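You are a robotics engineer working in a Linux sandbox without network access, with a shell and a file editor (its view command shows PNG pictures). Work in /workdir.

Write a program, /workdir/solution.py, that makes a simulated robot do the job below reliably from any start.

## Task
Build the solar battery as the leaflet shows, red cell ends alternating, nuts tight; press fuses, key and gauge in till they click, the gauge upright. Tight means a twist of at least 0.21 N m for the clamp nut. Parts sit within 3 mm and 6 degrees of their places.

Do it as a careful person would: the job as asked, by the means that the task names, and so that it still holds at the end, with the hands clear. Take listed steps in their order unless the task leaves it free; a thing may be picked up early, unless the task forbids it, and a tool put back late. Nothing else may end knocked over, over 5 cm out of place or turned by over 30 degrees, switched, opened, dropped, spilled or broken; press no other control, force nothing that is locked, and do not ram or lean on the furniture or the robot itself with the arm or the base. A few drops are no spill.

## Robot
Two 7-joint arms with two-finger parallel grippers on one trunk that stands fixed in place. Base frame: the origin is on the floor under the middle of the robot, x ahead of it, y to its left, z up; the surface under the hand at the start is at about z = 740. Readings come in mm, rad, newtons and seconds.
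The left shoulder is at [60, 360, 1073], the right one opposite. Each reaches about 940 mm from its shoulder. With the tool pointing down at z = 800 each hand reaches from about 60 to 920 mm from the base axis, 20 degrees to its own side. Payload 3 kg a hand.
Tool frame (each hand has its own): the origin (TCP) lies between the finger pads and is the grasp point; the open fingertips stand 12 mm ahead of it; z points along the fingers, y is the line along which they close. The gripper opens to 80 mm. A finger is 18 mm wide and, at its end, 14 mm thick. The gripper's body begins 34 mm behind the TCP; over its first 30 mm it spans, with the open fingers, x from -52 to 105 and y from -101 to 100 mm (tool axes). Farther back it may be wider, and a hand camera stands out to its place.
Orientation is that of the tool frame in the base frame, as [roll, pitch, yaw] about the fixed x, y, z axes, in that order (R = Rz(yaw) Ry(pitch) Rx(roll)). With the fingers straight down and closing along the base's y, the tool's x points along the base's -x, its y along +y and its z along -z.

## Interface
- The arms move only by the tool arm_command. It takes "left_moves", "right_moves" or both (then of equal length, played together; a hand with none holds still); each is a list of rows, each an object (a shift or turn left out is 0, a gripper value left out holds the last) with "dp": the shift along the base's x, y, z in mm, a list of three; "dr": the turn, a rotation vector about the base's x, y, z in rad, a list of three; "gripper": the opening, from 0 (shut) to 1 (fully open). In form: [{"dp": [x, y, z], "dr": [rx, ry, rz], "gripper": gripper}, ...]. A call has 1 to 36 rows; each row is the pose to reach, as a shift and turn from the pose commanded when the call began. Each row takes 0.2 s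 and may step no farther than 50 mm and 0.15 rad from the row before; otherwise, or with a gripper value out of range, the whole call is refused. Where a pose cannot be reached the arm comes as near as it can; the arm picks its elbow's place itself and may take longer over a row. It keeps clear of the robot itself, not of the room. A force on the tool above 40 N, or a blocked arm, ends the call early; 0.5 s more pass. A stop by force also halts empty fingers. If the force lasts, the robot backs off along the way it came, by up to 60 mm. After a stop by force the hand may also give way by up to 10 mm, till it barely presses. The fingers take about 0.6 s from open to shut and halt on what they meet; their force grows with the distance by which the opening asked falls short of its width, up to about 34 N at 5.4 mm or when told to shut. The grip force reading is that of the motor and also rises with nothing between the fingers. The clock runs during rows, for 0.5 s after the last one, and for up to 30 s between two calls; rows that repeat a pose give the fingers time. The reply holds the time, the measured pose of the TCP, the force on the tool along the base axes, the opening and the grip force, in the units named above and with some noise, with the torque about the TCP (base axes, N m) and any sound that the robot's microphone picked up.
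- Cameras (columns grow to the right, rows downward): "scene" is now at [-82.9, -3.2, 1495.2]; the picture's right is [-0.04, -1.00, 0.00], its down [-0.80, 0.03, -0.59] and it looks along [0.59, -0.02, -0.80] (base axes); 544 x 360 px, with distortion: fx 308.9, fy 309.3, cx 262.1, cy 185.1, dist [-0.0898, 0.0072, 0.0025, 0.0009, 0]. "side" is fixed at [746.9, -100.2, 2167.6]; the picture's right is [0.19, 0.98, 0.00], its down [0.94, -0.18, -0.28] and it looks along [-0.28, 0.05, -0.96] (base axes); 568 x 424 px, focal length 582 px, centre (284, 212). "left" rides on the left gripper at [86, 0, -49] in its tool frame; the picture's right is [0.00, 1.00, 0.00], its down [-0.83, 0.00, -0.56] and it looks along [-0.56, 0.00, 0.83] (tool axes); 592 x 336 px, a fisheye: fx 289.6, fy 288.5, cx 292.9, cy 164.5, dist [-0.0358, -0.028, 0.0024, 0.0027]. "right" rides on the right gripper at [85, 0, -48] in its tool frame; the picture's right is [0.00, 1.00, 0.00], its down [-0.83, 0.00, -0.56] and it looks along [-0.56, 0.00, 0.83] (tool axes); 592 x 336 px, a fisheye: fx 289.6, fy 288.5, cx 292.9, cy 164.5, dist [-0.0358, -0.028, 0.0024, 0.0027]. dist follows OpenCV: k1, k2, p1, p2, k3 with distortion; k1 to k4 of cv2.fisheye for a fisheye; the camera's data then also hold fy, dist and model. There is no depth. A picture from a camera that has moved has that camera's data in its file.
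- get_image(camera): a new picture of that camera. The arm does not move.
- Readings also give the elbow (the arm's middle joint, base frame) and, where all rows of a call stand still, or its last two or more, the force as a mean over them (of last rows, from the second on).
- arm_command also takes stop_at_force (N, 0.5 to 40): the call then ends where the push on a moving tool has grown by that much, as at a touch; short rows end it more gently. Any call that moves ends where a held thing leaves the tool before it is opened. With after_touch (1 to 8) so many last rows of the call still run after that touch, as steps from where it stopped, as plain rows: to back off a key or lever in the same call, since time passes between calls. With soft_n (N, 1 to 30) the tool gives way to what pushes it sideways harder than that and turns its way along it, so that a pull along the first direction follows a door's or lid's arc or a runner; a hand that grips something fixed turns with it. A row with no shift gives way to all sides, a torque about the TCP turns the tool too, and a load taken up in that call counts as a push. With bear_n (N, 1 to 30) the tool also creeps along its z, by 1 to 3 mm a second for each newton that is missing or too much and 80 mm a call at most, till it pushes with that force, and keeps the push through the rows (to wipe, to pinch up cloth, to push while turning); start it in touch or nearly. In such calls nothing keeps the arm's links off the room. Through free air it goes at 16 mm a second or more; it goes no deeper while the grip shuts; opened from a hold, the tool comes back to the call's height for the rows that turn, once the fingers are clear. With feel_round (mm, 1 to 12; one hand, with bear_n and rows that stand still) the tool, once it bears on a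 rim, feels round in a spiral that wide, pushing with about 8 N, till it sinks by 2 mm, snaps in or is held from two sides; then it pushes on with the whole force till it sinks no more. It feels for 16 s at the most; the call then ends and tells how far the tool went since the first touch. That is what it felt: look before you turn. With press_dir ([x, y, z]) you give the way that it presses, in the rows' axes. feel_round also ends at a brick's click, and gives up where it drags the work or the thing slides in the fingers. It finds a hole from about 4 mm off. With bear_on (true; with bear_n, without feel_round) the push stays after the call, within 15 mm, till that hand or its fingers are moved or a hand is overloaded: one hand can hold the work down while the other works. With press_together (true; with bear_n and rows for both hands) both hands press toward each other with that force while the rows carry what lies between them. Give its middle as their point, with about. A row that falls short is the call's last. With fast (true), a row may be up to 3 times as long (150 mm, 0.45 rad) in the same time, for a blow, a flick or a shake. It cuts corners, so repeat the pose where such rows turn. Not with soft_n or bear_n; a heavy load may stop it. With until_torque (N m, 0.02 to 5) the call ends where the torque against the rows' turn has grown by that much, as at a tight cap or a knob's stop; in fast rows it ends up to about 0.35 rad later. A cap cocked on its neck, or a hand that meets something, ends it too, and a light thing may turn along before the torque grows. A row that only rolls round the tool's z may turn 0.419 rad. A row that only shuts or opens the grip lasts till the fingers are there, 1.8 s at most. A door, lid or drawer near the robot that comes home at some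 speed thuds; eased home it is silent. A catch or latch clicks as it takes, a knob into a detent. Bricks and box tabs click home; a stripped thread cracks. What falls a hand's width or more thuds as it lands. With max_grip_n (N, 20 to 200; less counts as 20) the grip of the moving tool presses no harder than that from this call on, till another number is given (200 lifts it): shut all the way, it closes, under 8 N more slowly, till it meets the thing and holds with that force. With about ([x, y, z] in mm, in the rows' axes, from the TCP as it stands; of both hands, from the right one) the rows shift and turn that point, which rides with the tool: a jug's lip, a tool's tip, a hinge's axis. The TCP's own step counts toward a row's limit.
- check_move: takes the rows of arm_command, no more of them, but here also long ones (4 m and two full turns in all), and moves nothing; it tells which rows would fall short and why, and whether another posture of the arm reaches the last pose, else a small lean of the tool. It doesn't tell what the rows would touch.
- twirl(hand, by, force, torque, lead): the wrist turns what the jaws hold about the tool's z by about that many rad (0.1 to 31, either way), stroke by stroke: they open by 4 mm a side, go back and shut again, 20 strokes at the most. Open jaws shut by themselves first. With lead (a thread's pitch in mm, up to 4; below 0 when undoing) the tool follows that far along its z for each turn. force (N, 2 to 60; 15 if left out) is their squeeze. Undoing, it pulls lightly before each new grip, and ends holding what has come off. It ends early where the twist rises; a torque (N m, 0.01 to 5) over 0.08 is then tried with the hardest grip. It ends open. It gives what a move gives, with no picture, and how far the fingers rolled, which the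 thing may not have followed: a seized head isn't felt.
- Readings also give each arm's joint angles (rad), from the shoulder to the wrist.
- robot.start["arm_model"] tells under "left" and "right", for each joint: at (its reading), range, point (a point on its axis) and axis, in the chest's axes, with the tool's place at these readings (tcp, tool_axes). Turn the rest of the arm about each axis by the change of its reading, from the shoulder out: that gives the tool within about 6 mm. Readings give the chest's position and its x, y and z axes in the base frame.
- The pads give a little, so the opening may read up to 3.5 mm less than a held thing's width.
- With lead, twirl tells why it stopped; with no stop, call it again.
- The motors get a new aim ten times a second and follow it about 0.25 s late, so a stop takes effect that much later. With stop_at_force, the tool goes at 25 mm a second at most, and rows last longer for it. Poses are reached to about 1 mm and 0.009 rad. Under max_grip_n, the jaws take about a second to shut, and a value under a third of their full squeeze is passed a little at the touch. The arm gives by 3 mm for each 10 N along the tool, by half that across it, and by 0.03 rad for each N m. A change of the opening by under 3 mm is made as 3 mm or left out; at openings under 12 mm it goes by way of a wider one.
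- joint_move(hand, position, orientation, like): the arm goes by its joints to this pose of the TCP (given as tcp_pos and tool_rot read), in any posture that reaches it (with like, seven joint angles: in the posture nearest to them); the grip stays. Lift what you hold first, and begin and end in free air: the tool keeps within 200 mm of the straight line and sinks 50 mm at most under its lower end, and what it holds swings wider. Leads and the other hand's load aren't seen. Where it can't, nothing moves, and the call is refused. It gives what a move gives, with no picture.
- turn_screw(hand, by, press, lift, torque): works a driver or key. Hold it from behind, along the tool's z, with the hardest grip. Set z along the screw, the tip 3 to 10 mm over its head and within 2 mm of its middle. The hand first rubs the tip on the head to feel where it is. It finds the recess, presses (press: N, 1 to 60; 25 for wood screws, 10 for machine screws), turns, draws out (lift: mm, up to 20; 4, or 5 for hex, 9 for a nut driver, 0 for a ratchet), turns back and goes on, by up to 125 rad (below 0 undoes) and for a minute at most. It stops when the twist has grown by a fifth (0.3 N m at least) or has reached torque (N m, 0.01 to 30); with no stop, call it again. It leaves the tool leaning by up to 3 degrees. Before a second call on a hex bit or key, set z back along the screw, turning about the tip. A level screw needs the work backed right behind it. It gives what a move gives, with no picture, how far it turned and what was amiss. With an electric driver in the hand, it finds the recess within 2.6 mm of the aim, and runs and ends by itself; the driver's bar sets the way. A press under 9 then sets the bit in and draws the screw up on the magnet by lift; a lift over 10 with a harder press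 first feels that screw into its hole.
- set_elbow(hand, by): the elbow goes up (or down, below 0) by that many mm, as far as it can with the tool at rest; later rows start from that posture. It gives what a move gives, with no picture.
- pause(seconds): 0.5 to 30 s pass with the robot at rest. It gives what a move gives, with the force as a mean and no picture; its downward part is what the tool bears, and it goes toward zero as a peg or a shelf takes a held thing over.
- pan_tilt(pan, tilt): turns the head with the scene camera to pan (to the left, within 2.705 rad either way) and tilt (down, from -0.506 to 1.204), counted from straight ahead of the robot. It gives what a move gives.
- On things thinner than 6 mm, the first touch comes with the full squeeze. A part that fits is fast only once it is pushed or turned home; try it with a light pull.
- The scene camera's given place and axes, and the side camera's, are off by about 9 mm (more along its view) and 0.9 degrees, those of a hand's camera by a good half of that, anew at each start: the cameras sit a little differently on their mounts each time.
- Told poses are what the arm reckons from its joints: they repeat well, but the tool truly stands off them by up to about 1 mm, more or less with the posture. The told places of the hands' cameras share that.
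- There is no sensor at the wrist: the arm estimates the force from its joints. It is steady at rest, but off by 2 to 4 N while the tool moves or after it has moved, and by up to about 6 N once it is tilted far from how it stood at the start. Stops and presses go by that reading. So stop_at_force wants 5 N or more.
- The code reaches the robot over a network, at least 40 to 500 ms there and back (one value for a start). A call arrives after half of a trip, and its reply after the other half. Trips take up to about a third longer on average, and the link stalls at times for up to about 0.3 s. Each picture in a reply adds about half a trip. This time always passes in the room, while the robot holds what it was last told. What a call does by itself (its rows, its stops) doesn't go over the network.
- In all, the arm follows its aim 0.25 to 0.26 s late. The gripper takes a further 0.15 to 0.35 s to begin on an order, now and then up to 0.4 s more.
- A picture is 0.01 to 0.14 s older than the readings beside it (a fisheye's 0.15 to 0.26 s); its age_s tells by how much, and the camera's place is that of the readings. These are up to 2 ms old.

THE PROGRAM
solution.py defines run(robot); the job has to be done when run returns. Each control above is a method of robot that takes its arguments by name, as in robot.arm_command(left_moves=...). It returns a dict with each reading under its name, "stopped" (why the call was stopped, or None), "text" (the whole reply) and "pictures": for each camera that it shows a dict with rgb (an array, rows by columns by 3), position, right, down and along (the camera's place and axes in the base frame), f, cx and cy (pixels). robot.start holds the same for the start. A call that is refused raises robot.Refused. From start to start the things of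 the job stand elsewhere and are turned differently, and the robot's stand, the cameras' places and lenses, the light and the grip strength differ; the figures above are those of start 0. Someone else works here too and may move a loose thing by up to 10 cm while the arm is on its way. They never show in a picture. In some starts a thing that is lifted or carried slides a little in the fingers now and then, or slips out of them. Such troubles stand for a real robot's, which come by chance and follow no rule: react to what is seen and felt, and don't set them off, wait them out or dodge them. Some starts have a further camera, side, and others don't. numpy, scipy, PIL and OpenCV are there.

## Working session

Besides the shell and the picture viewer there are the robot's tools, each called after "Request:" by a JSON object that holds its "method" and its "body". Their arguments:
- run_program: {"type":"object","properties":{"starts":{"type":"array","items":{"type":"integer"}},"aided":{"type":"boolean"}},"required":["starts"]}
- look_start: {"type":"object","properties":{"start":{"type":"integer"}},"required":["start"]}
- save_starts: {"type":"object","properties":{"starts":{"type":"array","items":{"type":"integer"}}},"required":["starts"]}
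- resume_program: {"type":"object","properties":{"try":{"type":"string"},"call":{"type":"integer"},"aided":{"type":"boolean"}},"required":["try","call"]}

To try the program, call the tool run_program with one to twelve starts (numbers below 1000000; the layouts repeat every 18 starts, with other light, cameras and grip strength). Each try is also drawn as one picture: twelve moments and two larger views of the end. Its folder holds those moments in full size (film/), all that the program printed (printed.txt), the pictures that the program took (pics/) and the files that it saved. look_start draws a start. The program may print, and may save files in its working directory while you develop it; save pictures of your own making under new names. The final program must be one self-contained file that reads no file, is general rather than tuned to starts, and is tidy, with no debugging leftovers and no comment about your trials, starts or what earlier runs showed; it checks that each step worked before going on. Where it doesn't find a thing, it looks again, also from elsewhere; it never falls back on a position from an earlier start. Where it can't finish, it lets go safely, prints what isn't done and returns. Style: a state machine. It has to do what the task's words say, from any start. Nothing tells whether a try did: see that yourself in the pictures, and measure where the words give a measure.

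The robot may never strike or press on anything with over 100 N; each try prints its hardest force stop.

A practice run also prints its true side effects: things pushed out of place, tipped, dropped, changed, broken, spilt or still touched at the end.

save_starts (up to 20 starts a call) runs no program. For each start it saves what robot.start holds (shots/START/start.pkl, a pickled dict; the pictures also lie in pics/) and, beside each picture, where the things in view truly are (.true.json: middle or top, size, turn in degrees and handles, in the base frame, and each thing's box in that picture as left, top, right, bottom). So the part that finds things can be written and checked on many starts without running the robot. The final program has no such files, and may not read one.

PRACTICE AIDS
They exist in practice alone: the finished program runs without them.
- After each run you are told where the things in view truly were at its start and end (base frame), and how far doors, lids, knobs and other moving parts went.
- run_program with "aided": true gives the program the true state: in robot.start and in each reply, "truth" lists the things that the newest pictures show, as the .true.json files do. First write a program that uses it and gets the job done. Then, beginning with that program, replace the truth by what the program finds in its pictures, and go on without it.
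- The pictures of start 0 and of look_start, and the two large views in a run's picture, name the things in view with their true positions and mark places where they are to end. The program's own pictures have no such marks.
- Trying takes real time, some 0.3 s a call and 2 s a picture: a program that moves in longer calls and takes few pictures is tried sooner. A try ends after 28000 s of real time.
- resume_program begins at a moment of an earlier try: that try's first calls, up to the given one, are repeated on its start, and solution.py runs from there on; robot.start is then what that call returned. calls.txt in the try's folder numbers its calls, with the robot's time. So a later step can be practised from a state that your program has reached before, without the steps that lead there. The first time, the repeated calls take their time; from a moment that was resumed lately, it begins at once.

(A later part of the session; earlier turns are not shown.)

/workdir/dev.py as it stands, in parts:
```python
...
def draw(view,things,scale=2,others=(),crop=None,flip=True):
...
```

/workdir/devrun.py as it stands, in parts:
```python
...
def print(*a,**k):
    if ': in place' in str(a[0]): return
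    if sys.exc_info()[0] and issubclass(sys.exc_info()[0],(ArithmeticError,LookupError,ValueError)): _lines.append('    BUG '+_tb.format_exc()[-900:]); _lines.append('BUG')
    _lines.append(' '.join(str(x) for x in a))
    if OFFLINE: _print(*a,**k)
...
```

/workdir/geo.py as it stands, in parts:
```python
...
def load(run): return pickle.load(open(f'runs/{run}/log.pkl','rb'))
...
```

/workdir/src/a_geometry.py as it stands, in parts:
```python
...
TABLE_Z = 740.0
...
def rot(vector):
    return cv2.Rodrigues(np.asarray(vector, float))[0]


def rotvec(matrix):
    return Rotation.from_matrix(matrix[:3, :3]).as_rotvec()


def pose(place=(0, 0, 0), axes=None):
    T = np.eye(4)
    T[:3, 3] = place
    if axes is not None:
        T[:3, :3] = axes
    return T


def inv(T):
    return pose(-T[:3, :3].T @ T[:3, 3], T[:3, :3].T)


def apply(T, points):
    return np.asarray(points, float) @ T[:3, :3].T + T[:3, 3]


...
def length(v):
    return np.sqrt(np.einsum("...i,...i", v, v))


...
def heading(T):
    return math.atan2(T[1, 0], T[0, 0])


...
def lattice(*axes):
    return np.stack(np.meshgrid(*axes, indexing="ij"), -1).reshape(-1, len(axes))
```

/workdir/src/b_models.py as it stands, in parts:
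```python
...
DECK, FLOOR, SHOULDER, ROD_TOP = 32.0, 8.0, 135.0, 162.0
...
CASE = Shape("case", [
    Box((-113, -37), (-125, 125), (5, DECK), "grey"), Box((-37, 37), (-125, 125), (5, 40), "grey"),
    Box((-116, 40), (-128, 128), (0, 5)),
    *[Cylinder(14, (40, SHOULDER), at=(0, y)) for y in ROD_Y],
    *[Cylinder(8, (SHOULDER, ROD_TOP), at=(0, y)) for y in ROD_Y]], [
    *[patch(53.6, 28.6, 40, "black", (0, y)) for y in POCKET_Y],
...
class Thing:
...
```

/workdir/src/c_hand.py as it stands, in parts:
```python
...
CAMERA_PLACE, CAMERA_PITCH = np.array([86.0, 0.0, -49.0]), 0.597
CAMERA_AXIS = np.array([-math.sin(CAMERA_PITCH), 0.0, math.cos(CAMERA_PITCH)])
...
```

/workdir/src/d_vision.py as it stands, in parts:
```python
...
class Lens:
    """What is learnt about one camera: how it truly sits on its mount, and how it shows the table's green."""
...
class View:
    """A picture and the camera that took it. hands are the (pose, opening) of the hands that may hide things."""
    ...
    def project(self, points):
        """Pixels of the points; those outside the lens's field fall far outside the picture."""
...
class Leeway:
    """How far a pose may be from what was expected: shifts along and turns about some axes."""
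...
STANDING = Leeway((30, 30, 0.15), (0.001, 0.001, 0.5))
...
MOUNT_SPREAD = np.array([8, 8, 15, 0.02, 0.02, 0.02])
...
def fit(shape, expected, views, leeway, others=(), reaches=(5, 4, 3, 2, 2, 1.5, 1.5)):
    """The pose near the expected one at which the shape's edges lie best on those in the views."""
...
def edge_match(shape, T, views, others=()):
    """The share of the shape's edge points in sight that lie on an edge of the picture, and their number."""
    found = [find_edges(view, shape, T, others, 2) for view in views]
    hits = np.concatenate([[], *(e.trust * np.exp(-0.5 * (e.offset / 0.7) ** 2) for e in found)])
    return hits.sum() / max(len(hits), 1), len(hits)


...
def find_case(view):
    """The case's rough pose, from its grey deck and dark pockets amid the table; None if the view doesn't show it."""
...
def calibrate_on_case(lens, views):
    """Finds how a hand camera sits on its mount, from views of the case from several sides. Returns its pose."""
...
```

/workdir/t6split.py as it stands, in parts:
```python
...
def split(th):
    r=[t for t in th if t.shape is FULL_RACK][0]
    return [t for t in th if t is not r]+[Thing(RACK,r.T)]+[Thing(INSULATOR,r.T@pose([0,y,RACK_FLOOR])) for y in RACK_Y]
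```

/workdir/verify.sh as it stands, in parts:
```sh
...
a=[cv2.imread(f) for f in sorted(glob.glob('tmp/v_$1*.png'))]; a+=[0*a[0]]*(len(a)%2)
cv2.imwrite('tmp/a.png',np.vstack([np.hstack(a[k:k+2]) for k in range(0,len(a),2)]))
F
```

View /workdir/runs/024_start80/film.png

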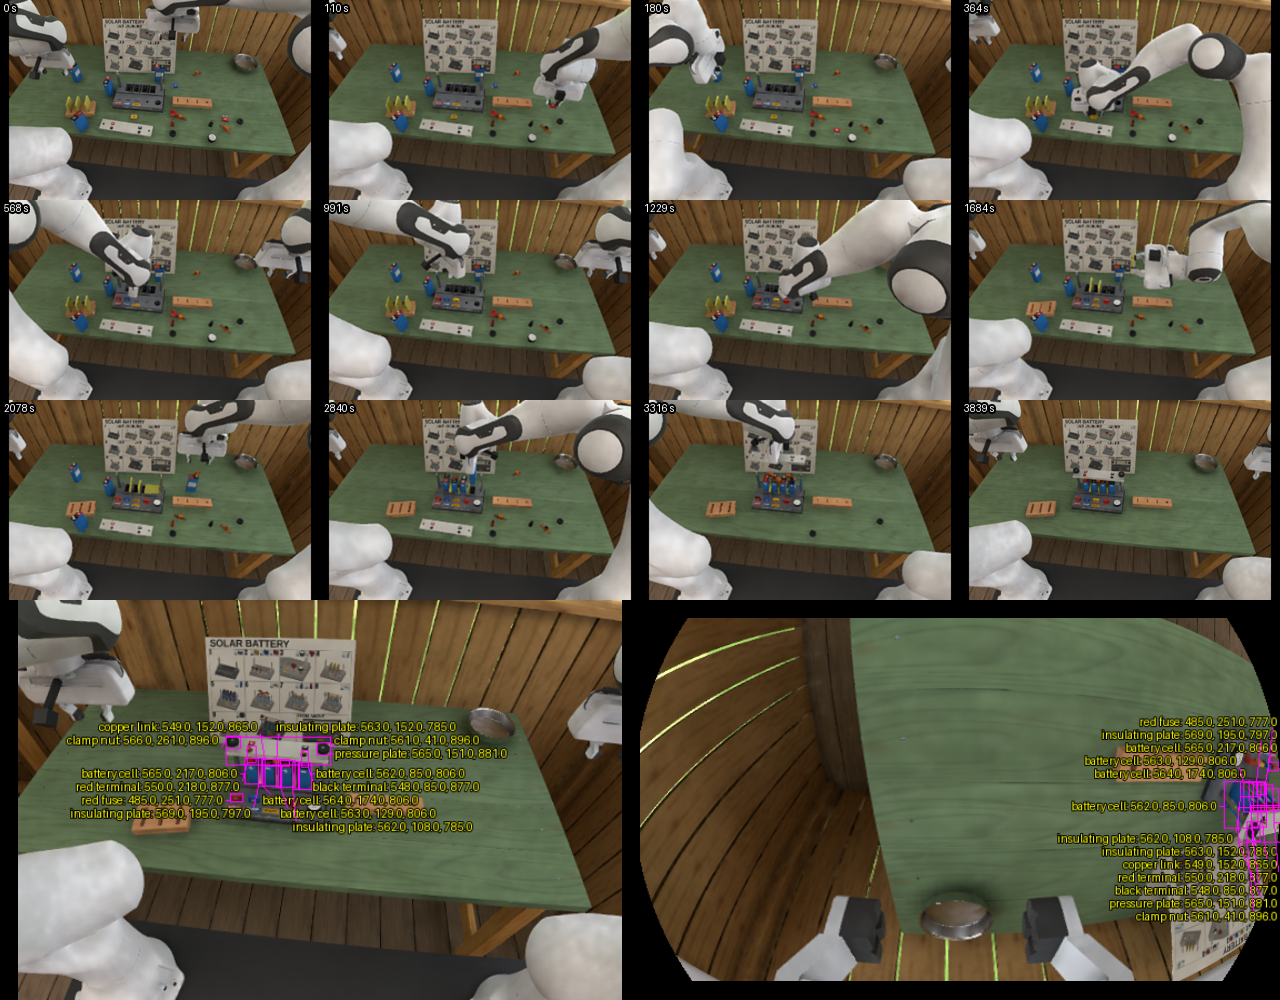

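View /workdir/runs/024_start79/film.png

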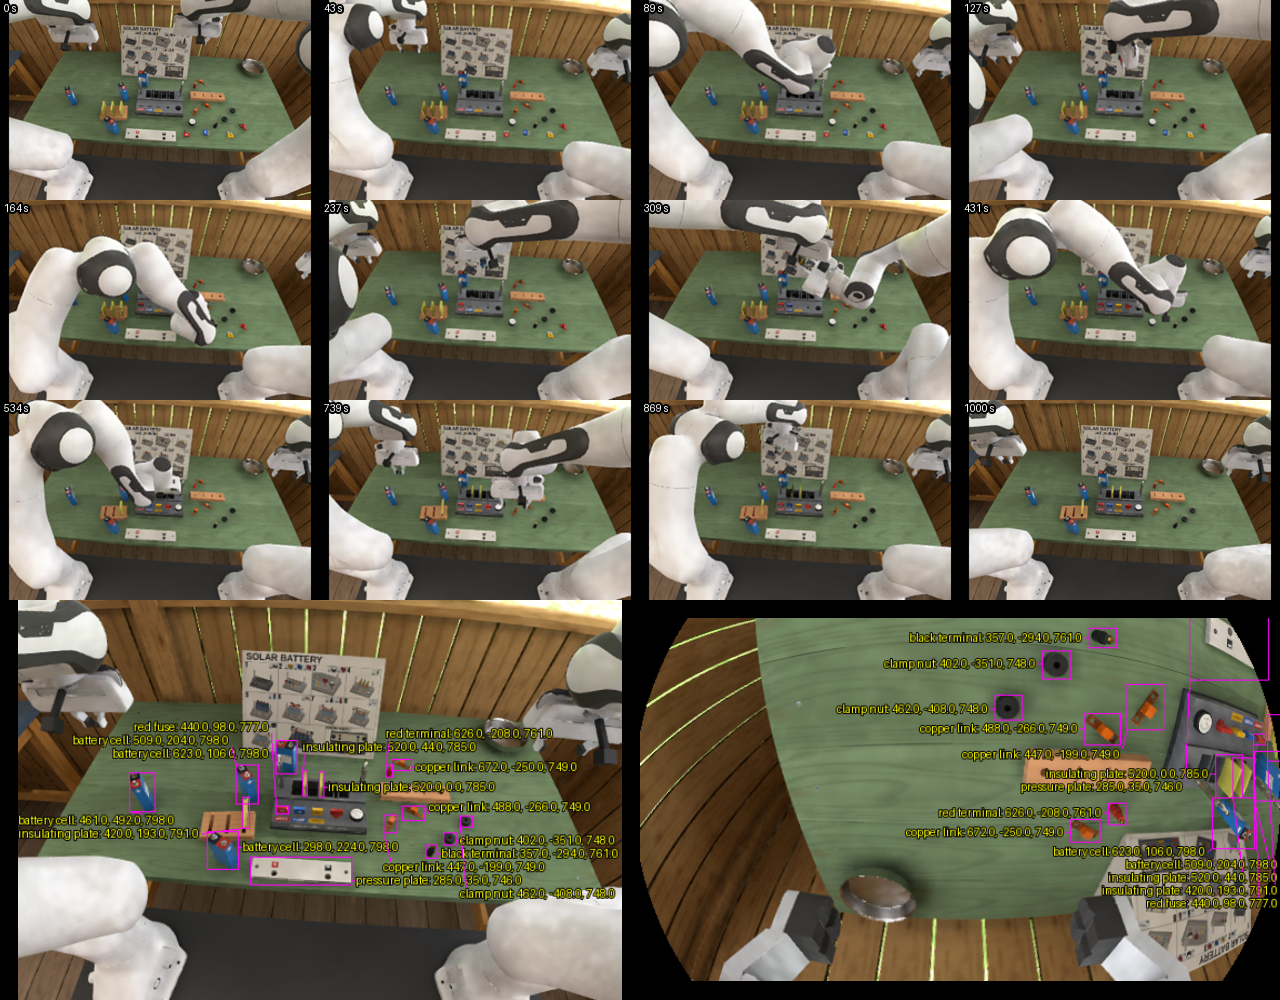

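```bash
cd /workdir && head -30 runs/024_start80/calls.txt | cut -c1-200; cat t29.py; sed -n 30,80p dev.py; sed -n 40,140p devrun.py
```

```text
1 3.3 s arm_command
2 3.4 s get_image
3 5.2 s arm_command
4 5.3 s get_image
5 7.1 s arm_command
6 7.1 s get_image
7 9.4 s arm_command
8 9.6 s get_image
9 11.2 s arm_command
10 11.2 s get_image
11 13.1 s arm_command
12 13.1 s get_image
13 14.9 s arm_command
14 17.7 s arm_command
15 17.8 s get_image
16 20.2 s arm_command
17 20.3 s get_image
18 23.3 s arm_command
19 23.3 s get_image
20 26.6 s arm_command
21 26.6 s get_image
22 32.6 s arm_command
23 32.6 s get_image
24 34.4 s arm_command
25 34.5 s get_image
26 36.3 s arm_command
27 36.4 s get_image
28 41.6 s arm_command
29 43.8 s arm_command
30 43.9 s get_image
# the survey offline on recorded runs, with the current finder
from dev import *
import dev
dev.note=lambda *a:None
for name in sys.argv[1:]:
    R=Run(name); n1=min(R.snaps); ns=[n for n in sorted(R.ev) if n<=n1]; d=R.snaps[n1]
    views=[]
    for n in ns:
        v=R.view(n); v.lens.mount=d['arms'][R.ev[n][1]=='left']['mount']; views.append(v)
    old=[Thing(BYNAME[k],T) for k,T,f in d['things']]; t0=time.time()
    j=Job.__new__(Job); j.steps=leaflet_steps(); j.step=j.steps[0]; j.lost=[]; j.arms=[]; j.case=old[0]
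    chart=Chart(views,old[:2])
    chart.find([PRESSURE_PLATE, FULL_RACK, BLOCK] + [CELL] * 4)
    chart.find([LINK] * 3 + [GAUGE, KEY, NUT, NUT, *FUSES.values()])
    chart.find(list(TERMINALS.values()))
    j.things,j.on_table=chart.things,chart.on_table&~chart.clutter()
    for thing in list(j.things):
        if thing.shape is FULL_RACK:
            thing.shape = RACK; j.things += [Thing(INSULATOR, thing.T @ pose([0, y, RACK_FLOOR])) for y in RACK_Y]
    j.discover(views)
    worst=[]
    for t in j.things[2:]:
        o=min((o for o in old if o.shape is t.shape),key=lambda o:length(o.middle-t.middle)); e=pose_error(t.shape,t.T,o.T)
        if length(e[:3])>1 or length(e[3:])>0.04: worst.append((t.shape.name,e.round(2)))
    print(name,len(j.things),len(old),round(time.time()-t0),worst)
            if a+'_tcp_pos' in r: hands[a]=tool_of(r,a)
        for cam,p in (r.get('pictures') or {}).items():
            out.append((cam,View(p,lenses[cam],list(hands.values())),n))
    return L[0][2],lenses,out
def truth(k):
    seen={}
    for f in glob.glob(f'shots/{k}/pics/*.true.json'):
        for t in __import__('json').load(open(f))['things']: seen[(t['name'],tuple(t['centre']))]=t
    return list(seen.values())
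import os
SURVEYS={k:f'006_start{k}' for k in (0,1,2)}|{k:f'008_start{k}' for k in (3,4,5,6,8,11,14,16)}
def survey(k):
    s,lenses,V=load_views(SURVEYS[k]); f=f'tmp/cal{k}.pkl'
    if not os.path.exists(f):
        d={}
        for cam in ('right','left'):
            case=calibrate_on_case(lenses[cam],[v for c,v,n in V if c==cam and n>0][-7:]); d[cam]=(lenses[cam].mount,case.T)
        pickle.dump(d,open(f,'wb'))
    d=pickle.load(open(f,'rb'))
    for cam in d: lenses[cam].mount=d[cam][0]
    views=[v for c,v,n in V if c in d and n>0]
    T=d['right'][1].copy(); T[2,3]=TABLE_Z
    return s,V,views,Thing(CASE,fit(CASE,T,views,STANDING,reaches=(3,2,1.5)))
ALL=[FULL_RACK,CASE,BLOCK,RACK,LEAFLET,KEY,GAUGE,INSULATOR,CELL,LINK,PRESSURE_PLATE,NUT,*FUSES.values(),*TERMINALS.values()]
BYNAME={s.name:s for s in ALL}
def saved(k): return [Thing(BYNAME[n],T,quality=q) for n,T,q in pickle.load(open(f'tmp/things{k}.pkl','rb'))]
class Run:
    """a recorded try: view(n) and the things as the program believed them at that call"""
    def __init__(s,name):
        s.dir=glob.glob(f'/workdir/runs/{name}*')[0]; d=pickle.load(open(s.dir+'/rec.pkl','rb')); s.log=d['log']; s.n0=d['n0']; s.snaps=d['snaps']; s.ev={e[0]:e for e in d['events']}
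        s.pics={}
        for f in glob.glob(s.dir+'/pics/*.json'):
            if 'true' not in f: s.pics.setdefault(tuple(__import__('json').load(open(f))['position']),[]).append(f[:-5]+'.png')
    def picture(s,n,cam):
        p=dict(s.log[n-s.n0][2]['pictures'][cam]); fs=s.pics[tuple(p['position'])]
        f=[f for f in fs if os.path.basename(f) in (f'{n:03d}_{cam}.png',f'{n-s.n0:03d}_{cam}.png')] or fs
        p['rgb']=np.ascontiguousarray(cv2.imread(f[0])[...,::-1]); return p
    def view(s,n):
        _,cam,th,hands,mount,greens=s.ev[n]; L=Lens(); L.mount=mount; L.greens=list(greens)
        return View(dict(s.picture(n,cam),**({'position':apply(s.tool(n),CAMERA_PLACE)} if int(os.path.basename(s.dir)[:3])>15 else {})),L,hands)
    def things(s,n): return [Thing(BYNAME[k],T) for k,T in s.ev[n][2] if k in BYNAME]
    def tool(s,n): return s.ev[n][3][s.ev[n][1]=='left'][0]
    j.lost=[Thing(by[n],T) for n,T in d.get('lost',())]
    for s,(i,t) in zip(j.steps,d['steps']): s.part=None if i is None else j.things[i]; s.troubles=t
    for a,e in zip(j.arms,d['arms']):
        a.lens.mount=e['mount']; a.lens.greens=list(e['greens'])
        for k in ('ready','T','joints','opening'): setattr(a,k,e[k])
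def _wrap(name):
    f=getattr(Job,name)
    def g(j):
        if name=='choose':
            j.robot.snaps[j.robot.n]=snapshot(j)
            if sum(s.part is not None for s in j.steps)>=STOP_AFTER: print('STOP at call',j.robot.n); return None
        n=j.robot.n; r=f(j)
        if name=='choose' and j.plan and r==j.approach:
            p=j.plan; gd=lambda g:f"w{g.width:.0f} p{g.T[:3,3].round(0)} z{g.T[:3,2].round(2)}"+' rough'*g.rough
            print(f'@{n} {p.part.shape.name} at {p.part.middle.round(0)} {p.holds[0].arm.name} '+' > '.join(gd(h.grip) for h in p.holds)+f' to {p.target[:3,3].round(0)} yaw {yaw_and_tilt(p.target@p.holds[-1].grip.T)[0]:.1f} cpu {_tm.process_time():.0f}')
        return r
    g.__name__=name; setattr(Job,name,g)
_wrap('choose')
_look=Mover.look
def _dev_look(j,arm):
    v=_look(j,arm); v.n=j.robot.n
    j.robot.events.append((v.n,arm.name,[(t.shape.name,t.T.copy()) for t in j.things],[(a.T,a.opening) for a in j.arms],arm.lens.mount.copy(),list(arm.lens.greens)))
    return v
Mover.look=_dev_look
_sight=Job.sighted
def _dev_sight(j,part,leeway,*a):
    T=part.T; ok=_sight(j,part,leeway,*a)
    e=pose_error(part.shape,part.T,T)
    note('sight',j.views[-1].n,e[:3].round(1),np.degrees(e[3:]).round(1),judged(part.shape,part.T,j.views[-2:],j.around(part)).quality,'' if ok else 'NOT')
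    return ok
Job.sighted=_dev_sight
_disc=Job.discover
def _dev_disc(j,views):
    old=list(j.things); _disc(j,views)
    for t in j.things:
        if t not in old: note('FOUND',t.shape.name,t.middle.round(0),'up',t.T[2,:3].round(2),t.quality)
    if j.missing(): note('MISSING',[s.name for s in j.missing()])
Job.discover=_dev_disc
def run(robot):
    d=SNAP and _pk.loads(_zl.decompress(_b64.b64decode(SNAP)))
    robot=Recorder(robot,d and d['start'],d['n'] if d else 0)
    try:
        job=Job(robot)
        if d: restore(job,d)
        job.run(job.choose if d else job.find_case)
    except Exception: print(_tb.format_exc()[-1500:])
    finally:
        robot.dump(); print('calls',robot.n,'cpu',round(_tm.process_time()),'done',sum(s.part is not None for s in job.steps),'troubles',[(s.shape.name,s.troubles) for s in job.steps if s.troubles])
        if not OFFLINE: open('log.txt','w').write('\n'.join(_lines)+'\n'); _print('\n'.join([l for l in _lines if l[0] not in ' @'][-8:]))
```

```bash
cd /workdir && cat >> dev.py <<'E'
CAM=pose(CAMERA_PLACE,np.array([[0,1,0],[-math.cos(CAMERA_PITCH),0,-math.sin(CAMERA_PITCH)],CAMERA_AXIS]).T)
class Plain:
    """a try without a record: views from its saved pictures"""
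    def __init__(s,name):
        import json
        s.dir=glob.glob(f'/workdir/runs/{name}*')[0]; s.L={'left':Lens(),'right':Lens()}; s.files={}
        for f in glob.glob(s.dir+'/pics/*t.json'):
            n,cam=os.path.basename(f)[:-5].split('_')
            if cam in s.L and int(n): s.files[int(n)]=(cam,f)
        s.ns=sorted(s.files)
    def view(s,n,opening=80):
        import json
        cam,f=s.files[n]; p=json.load(open(f)); p['rgb']=np.ascontiguousarray(cv2.imread(f[:-5]+'.png')[...,::-1])
        tool=View(p,Lens()).told@inv(CAM); v=View(p,s.L[cam],[(tool,opening)]); v.n,v.cam,v.tool=n,cam,tool; return v
    def calibrate(s):
        first=next(k for k,n in enumerate(s.ns) if s.files[n][0]=='left')
        left=list(itertools.takewhile(lambda n:s.files[n][0]=='left',s.ns[first:first+10]))
        s.own={'right':[s.view(n) for n in s.ns[:first]],'left':[s.view(n) for n in left]}
        s.cases={c:calibrate_on_case(s.L[c],s.own[c][-7:]) for c in s.own}
        T=s.cases['left'].copy(); T[2,3]=TABLE_Z; s.views=s.own['right']+s.own['left']
        s.case=Thing(CASE,fit(CASE,T,s.views,STANDING,reaches=(3,2,1.5)))
E
cat > t40.py <<'E'
from dev import *
for name in sys.argv[1:]:
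    R=Plain(name); R.calibrate()
    for c in R.own:
        print(name,c,len(R.own[c]),'mount',R.L[c].mount[:3].round(1),np.degrees(R.L[c].mount[3:]).round(2),'case',R.cases[c][:3,3].round(1),round(np.degrees(heading(R.cases[c])),2),'match',round(edge_match(CASE,R.cases[c],R.own[c][-7:])[0],2),flush=True)
E
export OMP_NUM_THREADS=1 OPENBLAS_NUM_THREADS=1; ls runs | grep ^024 | xargs -P2 -n3 python3 t40.py 2>&1 | sort; ls runs/024_start80/pics | sed -n 9,70p | grep png | tr '\n' ' '
```

```text
                   ~~~~~~~~~~~^^
               ~~~~~~~~~~~~~~~~~^^^^^^^^^^^^^^^^^^^^^^
    R=Plain(name); R.calibrate()
    raise Trouble("the views of the case don't agree")
    s.cases={c:calibrate_on_case(s.L[c],s.own[c][-7:]) for c in s.own}
  File "/workdir/dev.py", line 90, in calibrate
  File "/workdir/t40.py", line 3, in <module>
  File "/workdir/tmp/_all.py", line 900, in calibrate_on_case
024_start78 left 10 mount [ 1.2 -2.   7.1] [-0.05  0.44  0.05] case [569.7  -0.4 740. ] -0.18 match 0.74
024_start78 right 10 mount [-6.9 -3.3 -9.7] [ 0.24 -0.   -0.2 ] case [570.7   0.2 739.1] -0.0 match 0.78
024_start79 left 10 mount [-0.5  3.8  6.9] [-0.23  0.26  0.33] case [520.1  -1.2 739.5] -0.09 match 0.73
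024_start79 right 10 mount [ 0.1  1.  10.5] [-0.35 -0.04 -0.33] case [520.8  -1.3 738.8] -0.08 match 0.77
024_start81 left 10 mount [ 0.3  2.2 -3.6] [-0.02 -0.24  0.73] case [520.9  -0.4 739.6] -0.01 match 0.81
024_start81 right 10 mount [ 3.1  4.6 -2.1] [-0.54  0.19  0.3 ] case [520.5  -1.  739.4] 0.04 match 0.69
024_start82 left 10 mount [ 3.8  1.6 -4.8] [ 0.61 -0.05 -0.12] case [619.  150.  739.2] 0.01 match 0.77
024_start82 right 10 mount [ 1.  -5.5 11.4] [-0.09 -0.13 -0.15] case [618.9 151.6 739.4] 0.12 match 0.63
024_start83 left 10 mount [-0.4 -1.9  6.8] [-0.13  0.57  0.14] case [520.1 150.4 739.7] -0.03 match 0.8
024_start83 right 10 mount [3.1 3.4 4.4] [-0.29 -0.4  -0.12] case [521.1 151.2 739.3] 0.07 match 0.7
024_start84 left 10 mount [ 3.6 -0.5  9.9] [0.57 0.33 0.45] case [619.4 -51.6 739. ] -0.0 match 0.73
024_start84 right 10 mount [ 2.2 -6.1 -6.7] [-0.95  0.33  0.58] case [619.9 -49.  739.3] 0.02 match 0.67
024_start85 left 10 mount [-5.1  0.9 -5.3] [0.16 0.03 0.15] case [519.5   0.1 738.9] 0.05 match 0.77
024_start85 right 10 mount [ 2.8 -3.5  2.7] [-0.15  0.74  0.18] case [519.6   0.8 739.1] -0.02 match 0.73
024_start86 left 10 mount [ 5.5  0.4 -5.8] [-0.17 -0.29 -0.14] case [621.8  99.3 739.4] 0.02 match 0.81
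024_start86 right 10 mount [ 6.6  4.9 -2.4] [0.07 0.05 0.06] case [620.   99.1 739.3] -0.03 match 0.74
024_start87 left 10 mount [4.8 3.4 0.8] [-0.23 -0.1   0.69] case [520.  -50.1 739.5] -0.08 match 0.81
024_start87 right 10 mount [-1.9 -6.1 -4.7] [ 0.29 -0.13 -0.39] case [520.9 -50.4 738.9] -0.04 match 0.81
024_start88 left 10 mount [-1.3  1.  -8.1] [-0.56  0.42 -0.27] case [670.2  49.8 739.2] 0.01 match 0.74
024_start88 right 10 mount [0.5 0.5 3.3] [-0.16 -0.08 -0.38] case [671.   49.4 739.8] 0.04 match 0.65
024_start89 left 10 mount [ 1.8 -5.1  8.3] [ 0.28  0.05 -0.19] case [519.7  -0.4 738.8] -0.05 match 0.79
024_start89 right 10 mount [-0.2  0.2  2.3] [-0.14 -0.27 -0.7 ] case [520.6   1.1 739.3] 0.04 match 0.67
Traceback (most recent call last):
dev.Trouble: the views of the case don't agree
002_right.png 005_right.png 007_right.png 009_right.png 012_right.png 014_right.png 018_right.png 020_right.png 023_right.png 025_right.png 028_left.png 030_left.png 032_left.png 036_left.png 038_left.png 041_left.png 043_left.png 046_left.png 048_left.png 051_left.png 055_right.png 057_right.png 061_right.png 063_right.png 069_right.png 071_left.png 076_right.png 081_right.png 084_right.png 090_left.png 093_left.png 
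```

```bash
cd /workdir && cat > t41.py <<'E'
from dev import *
R=Plain(sys.argv[1])
try: R.calibrate()
except Trouble as e: print(e)
ims=[]
for c in R.own:
    vs=R.own[c][-7:]; L=R.L[c]
    print(c,'mount',L.mount[:3].round(1),np.degrees(L.mount[3:]).round(2)); m=L.mount.copy()
    L.mount=np.zeros(6)
    for v in vs:
        T=find_case(v); print('  ',v.n,None if T is None else (T[:3,3].round(1),round(np.degrees(heading(T)),1),np.round(edge_match(CASE,T,[v]),2)))
    try: T=calibrate_on_case(L,vs)
    except Trouble: T=pose([570,150,740])
    print(c,T[:3,3],L.mount[:3].round(1),np.degrees(L.mount[3:]).round(2),[round(edge_match(CASE,T,[v])[0],2) for v in vs])
    ims+=[draw(v,[Thing(CASE,T)],1) for v in vs[-4:]]
cv2.imwrite('tmp/a.png',np.vstack([np.hstack(ims[k:k+2]) for k in range(0,8,2)])[...,::-1])
E
export OMP_NUM_THREADS=1 OPENBLAS_NUM_THREADS=1; python3 t41.py 024_start80
```

```text
the views of the case don't agree
right mount [ 1.   0.1 -0.9] [0.54 0.27 0.15]
   9 (array([571.7, 147.7, 738. ]), np.float64(0.1), array([  0.86, 410.  ]))
   12 (array([571. , 147.6, 739.2]), np.float64(0.1), array([  0.8, 683. ]))
   14 None
   18 (array([568.6, 145.9, 740.6]), np.float64(0.0), array([  0.78, 730.  ]))
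   20 (array([571.1, 147.3, 741.3]), np.float64(-0.1), array([  0.74, 690.  ]))
   23 (array([571.9, 151.6, 740.5]), np.float64(0.0), array([  0.87, 690.  ]))
   25 (array([567.8, 153.2, 739.9]), np.float64(-0.0), array([  0.84, 645.  ]))
right [568.73 149.86 740.  ] [ 1.   0.1 -0.9] [0.54 0.27 0.15] [np.float64(0.82), np.float64(0.76), np.float64(0.74), np.float64(0.79), np.float64(0.71), np.float64(0.85), np.float64(0.83)]
left mount [ 6.6 -9.6 -7.4] [-0.14  0.87  0.3 ]
   36 (array([574.1, 146.1, 737.5]), np.float64(-0.2), array([  0.87, 502.  ]))
   38 (array([573.4, 144.7, 736.3]), np.float64(-0.2), array([  0.88, 704.  ]))
   41 None
   43 (array([576.5, 150.9, 737.7]), np.float64(-0.5), array([  0.8, 736. ]))
   46 (array([574.9, 144.5, 738.3]), np.float64(-0.4), array([  0.79, 696.  ]))
   48 (array([566.1, 142.7, 736.3]), np.float64(-0.3), array([  0.89, 644.  ]))
   51 (array([561.6, 150.4, 736. ]), np.float64(-0.2), array([  0.84, 641.  ]))
left [570. 150. 740.] [ 6.6 -9.6 -7.4] [-0.14  0.87  0.3 ] [np.float64(0.17), np.float64(0.13), np.float64(0.25), np.float64(0.29), np.float64(0.21), np.float64(0.17), np.float64(0.12)]
```

View /workdir/tmp/a.png

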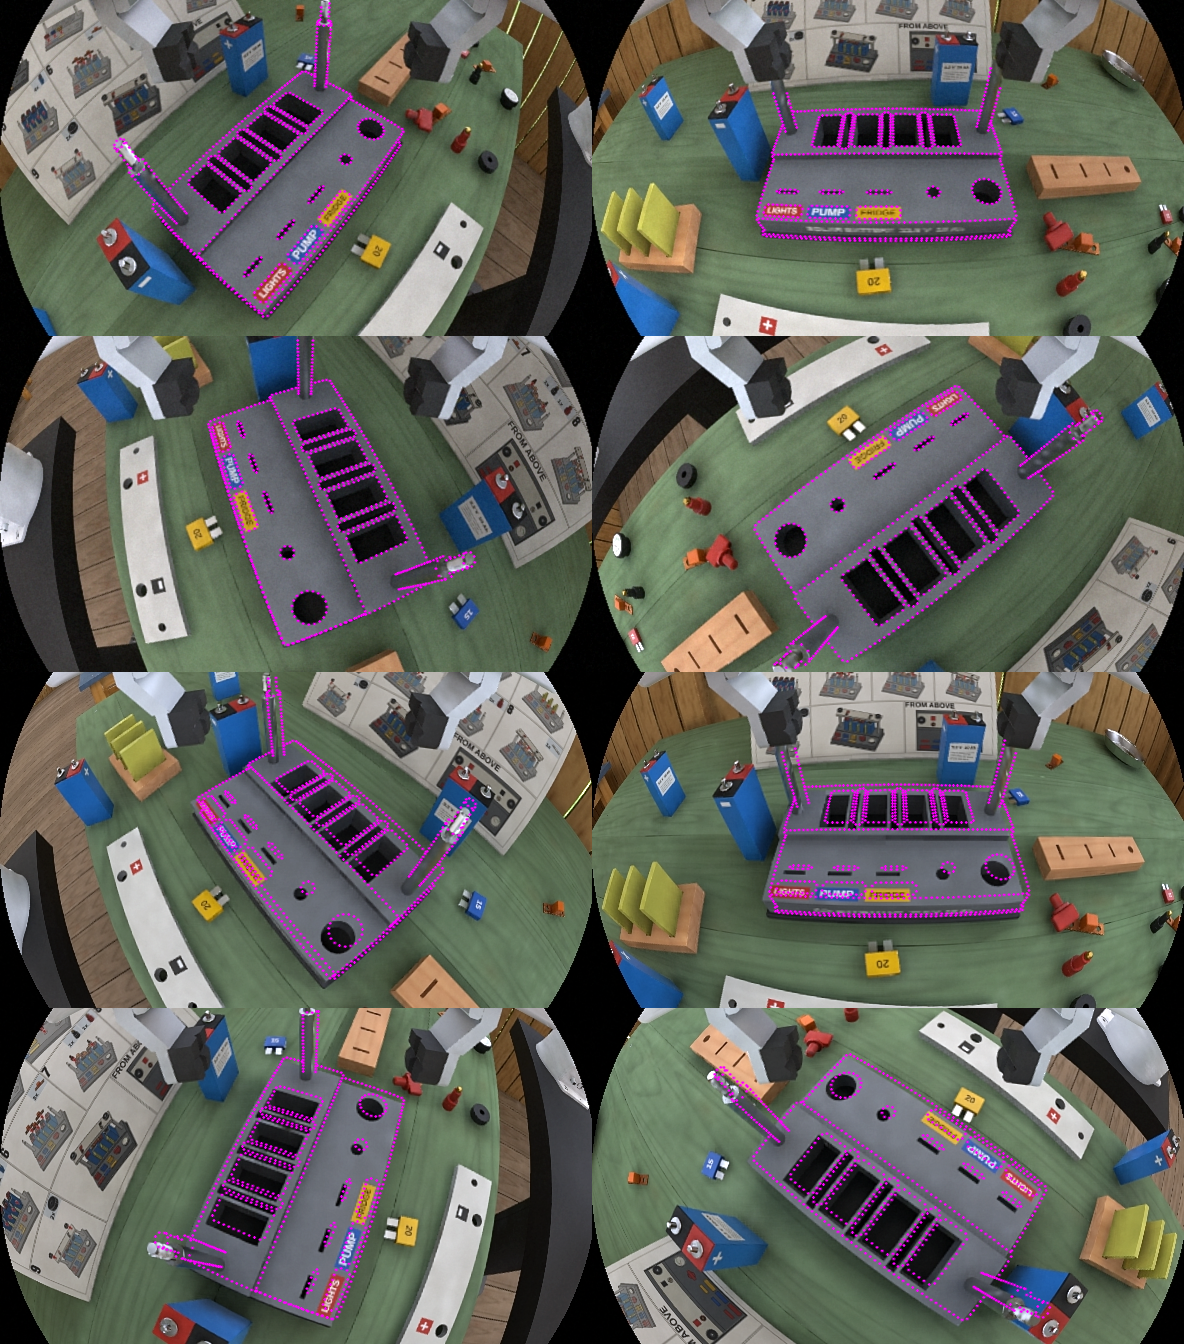

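```bash
cd /workdir && cat runs/024_start80/pics/043_left.json | tr -d '\n ' ; echo; cat runs/024_start80/pics/018_right.json | tr -d '\n '; echo; cat > t42.py <<'E'
from dev import *
R=Plain(sys.argv[1])
try: R.calibrate()
except Trouble as e: print(e)
c=sys.argv[2]; vs=R.own[c][-7:]; L=R.L[c]; L.mount=np.zeros(6)
corners = lattice((-113, 37), (-125, 125), (DECK,))
S=[(v,T) for v in vs if (T:=find_case(v)) is not None]
S=[(v,fit(CASE,T,[v],Leeway((30,30,30),(0.1,0.1,0.5)),reaches=(3,2,2,1.5,1.5,1.5))) for v,T in S]
for v,T in S: print(v.n,T[:3,3].round(1),np.degrees(rotvec(T)).round(2),round(edge_match(CASE,T,[v])[0],2),'tool',v.tool[:3,3].round(0),v.tool[:3,2].round(2))
px=[v.project(apply(T,corners)) for v,T in S]
def misfit(p,w=1):
    L.mount=p[:6]; T=pose([p[6],p[7],TABLE_Z+p[9]],rot(Z*p[8]))
    return np.r_[np.ravel([v.project(apply(T,corners))-s for (v,_),s in zip(S,px)]),w*p[:6]/MOUNT_SPREAD,p[9]/0.5]
for w in (1,0.1):
    r=least_squares(misfit,np.r_[np.zeros(6),570,150,0,0],x_scale='jac',args=(w,)); print(w,r.x[:3].round(1),np.degrees(r.x[3:6]).round(2),r.x[6:].round(2)); print(misfit(r.x)[:-7].reshape(len(S),-1).round(1))
    L.mount=r.x[:6]; case=Thing(CASE,pose([*r.x[6:8],TABLE_Z],rot(Z*r.x[8]))); calibrate(L,vs,[case],(3,3,2,2,1.5,1.5,1.5)); print('  ->',L.mount[:3].round(1),np.degrees(L.mount[3:]).round(2),case.T[:3,3],[round(float(edge_match(CASE,case.T,[v])[0]),2) for v in vs])
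E
export OMP_NUM_THREADS=1 OPENBLAS_NUM_THREADS=1; python3 t42.py 024_start80 left
```

```text
{"position":[434.9,30.8,1023.0],"right":[-0.7837,0.6211,0.0002],"down":[0.5318,0.671,0.5165],"along":[0.3206,0.4049,-0.8563],"f":289.6,"cx":292.9,"cy":164.5,"fy":288.5,"dist":[-0.0358,-0.028,0.0024,0.0027],"model":"fisheye","age_s":0.227}
{"position":[424.3,261.9,1021.8],"right":[0.7833,0.6215,-0.0032],"down":[0.5314,-0.6671,0.5219],"along":[0.3223,-0.4106,-0.8529],"f":289.6,"cx":292.9,"cy":164.5,"fy":288.5,"dist":[-0.0358,-0.028,0.0024,0.0027],"model":"fisheye","age_s":0.215}
the views of the case don't agree
36 [573.7 144.8 735.9] [-0.4   0.08 -0.08] 0.9 tool [711. 289. 955.] [-0.43 -0.01 -0.9 ]
38 [573.4 144.7 736.2] [-0.23  0.35 -0.22] 0.88 tool [541. 290. 955.] [-0.43 -0.   -0.9 ]
43 [576.8 151.1 737.2] [-0.45  0.11 -0.42] 0.8 tool [487.  96. 969.] [-0.03 -0.04 -1.  ]
46 [575.  144.5 738.2] [-0.22  0.44 -0.43] 0.79 tool [433. 149. 957.] [ 0.11 -0.01 -0.99]
48 [566.1 142.7 736.3] [ 0.05  0.56 -0.27] 0.88 tool [522. 170. 961.] [-0.09  0.23 -0.97]
51 [561.5 150.3 735.6] [ 0.37  0.23 -0.2 ] 0.88 tool [520. 143. 941.] [ 0.31  0.23 -0.92]
1 [ 3.1 -5.1 -5.4] [-0.18  0.35 -0.01] [568.75 149.69  -0.    -0.07]
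[[ 0.   0.   0.2 -0.3 -0.3 -0.3 -0.2  0.1]
 [ 0.1  0.   0.1  0.1 -0.   0.1  0.  -0.1]
 [ 0.  -0.2  0.3 -0.2  0.   0.1  0.3  0.3]
 [ 0.   0.1 -0.2 -0.1 -0.   0.4  0.   0.2]
 [ 0.  -0.2 -0.1  0.2 -0.1  0.1 -0.1  0.1]
 [-0.2 -0.3  0.1 -0.3 -0.  -0.   0.  -0.2]]
  -> [ 3.2 -5.4 -4.7] [-0.18  0.35 -0.12] [568.88 149.83 739.17] [0.89, 0.87, 0.56, 0.78, 0.77, 0.87, 0.84]
0.1 [ 3.1 -5.4 -5.4] [-0.22  0.35 -0.01] [568.75 149.69  -0.    -0.07]
[[ 0.   0.   0.2 -0.4 -0.3 -0.3 -0.2  0.1]
 [ 0.1  0.   0.   0.1 -0.   0.   0.  -0.1]
 [ 0.  -0.2  0.3 -0.2  0.   0.1  0.3  0.3]
 [-0.   0.2 -0.2 -0.1 -0.   0.4  0.   0.2]
 [ 0.1 -0.2 -0.1  0.2 -0.1  0.  -0.1  0.2]
 [-0.2 -0.3  0.1 -0.2 -0.1  0.   0.  -0.2]]
  -> [ 3.2 -5.4 -4.7] [-0.18  0.35 -0.12] [568.88 149.83 739.17] [0.89, 0.87, 0.56, 0.78, 0.77, 0.87, 0.84]
```

```bash
cd /workdir && cat > t43.py <<'E'
from dev import *
import dev
ls=least_squares
def spy(*a,**k):
    r=ls(*a,**k); print('status',r.status,r.message,'nfev',r.nfev,'cost',round(r.cost,1),r.x[:3].round(1),np.degrees(r.x[3:6]).round(2),r.x[6:].round(2)); return r
dev.least_squares=spy
for n in sys.argv[1:]:
    R=Plain(n)
    try: R.calibrate()
    except Trouble as e: print(e)
    print({c:R.L[c].mount[:3].round(1) for c in R.L})
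E
export OMP_NUM_THREADS=1 OPENBLAS_NUM_THREADS=1; python3 t43.py 024_start80 024_start78 024_start82
```

```text
status 4 Both `ftol` and `xtol` termination conditions are satisfied. nfev 14 cost 1.2 [ 1.  -0.7 -0.9] [0.39 0.25 0.11] [568.67 149.81   0.  ]
status 3 `xtol` termination condition is satisfied. nfev 35 cost 135.8 [ 3.8 -8.7 -9.9] [0.14 1.28 0.13] [562.54 155.78   0.  ]
the views of the case don't agree
{'left': array([ 6.6, -9.6, -7.4]), 'right': array([ 1. ,  0.1, -0.9])}
status 2 `ftol` termination condition is satisfied. nfev 12 cost 1.8 [ -6.9  -2.9 -10.4] [ 0.24  0.03 -0.3 ] [570.63   0.32   0.  ]
status 2 `ftol` termination condition is satisfied. nfev 9 cost 2.6 [ 1.4 -1.4  7.3] [0.06 0.38 0.13] [569.57  -0.4   -0.  ]
{'left': array([ 1.2, -2. ,  7.1]), 'right': array([-6.9, -3.3, -9.7])}
status 2 `ftol` termination condition is satisfied. nfev 14 cost 5.8 [ 1.  -5.1 11.2] [-0.08 -0.08 -0.28] [618.59 151.75   0.  ]
status 2 `ftol` termination condition is satisfied. nfev 9 cost 1.9 [ 3.5  1.2 -5.6] [ 0.48 -0.   -0.05] [618.87 149.81  -0.  ]
{'left': array([ 3.8,  1.6, -4.8]), 'right': array([ 1. , -5.5, 11.4])}
```

```bash
cd /workdir && cat ed.py; cat > t44.py <<'E'
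from dev import *
R=Plain('024_start80')
try: R.calibrate()
except Trouble as e: pass
L=R.L['left']; corners = lattice((-113, 37), (-125, 125), (DECK,))
L.mount=np.r_[3.8,-8.7,-9.9,np.radians([0.14,1.28,0.13])]
for v in R.own['left'][-7:]:
    q=apply(inv(v.T),apply(pose([562.54,155.78,740]),corners)); print(v.n,np.arctan2(length(q[:,:2]),q[:,2]).round(3).tolist())
E
export OMP_NUM_THREADS=1 OPENBLAS_NUM_THREADS=1; python3 t44.py
```

```text
def sub(f,a,b):
    f='/workdir/'+f; s=open(f).read(); assert s.count(a)==1,(f,s.count(a),a); open(f,'w').write(s.replace(a,b))
def cut(f,a,b,new):
    """replace from the start of a up to (not including) b"""
    f='/workdir/'+f; s=open(f).read(); i=s.index(a); j=s.index(b,i) if b else len(s); open(f,'w').write(s[:i]+new+s[j:])
36 [0.98, 0.767, 0.824, 0.314]
38 [0.813, 0.25, 0.781, 0.287]
41 [0.79, 0.32, 0.872, 0.662]
43 [0.463, 0.406, 0.48, 0.345]
46 [0.509, 0.489, 0.392, 0.369]
48 [0.463, 0.538, 0.395, 0.481]
51 [0.461, 0.569, 0.446, 0.554]
```

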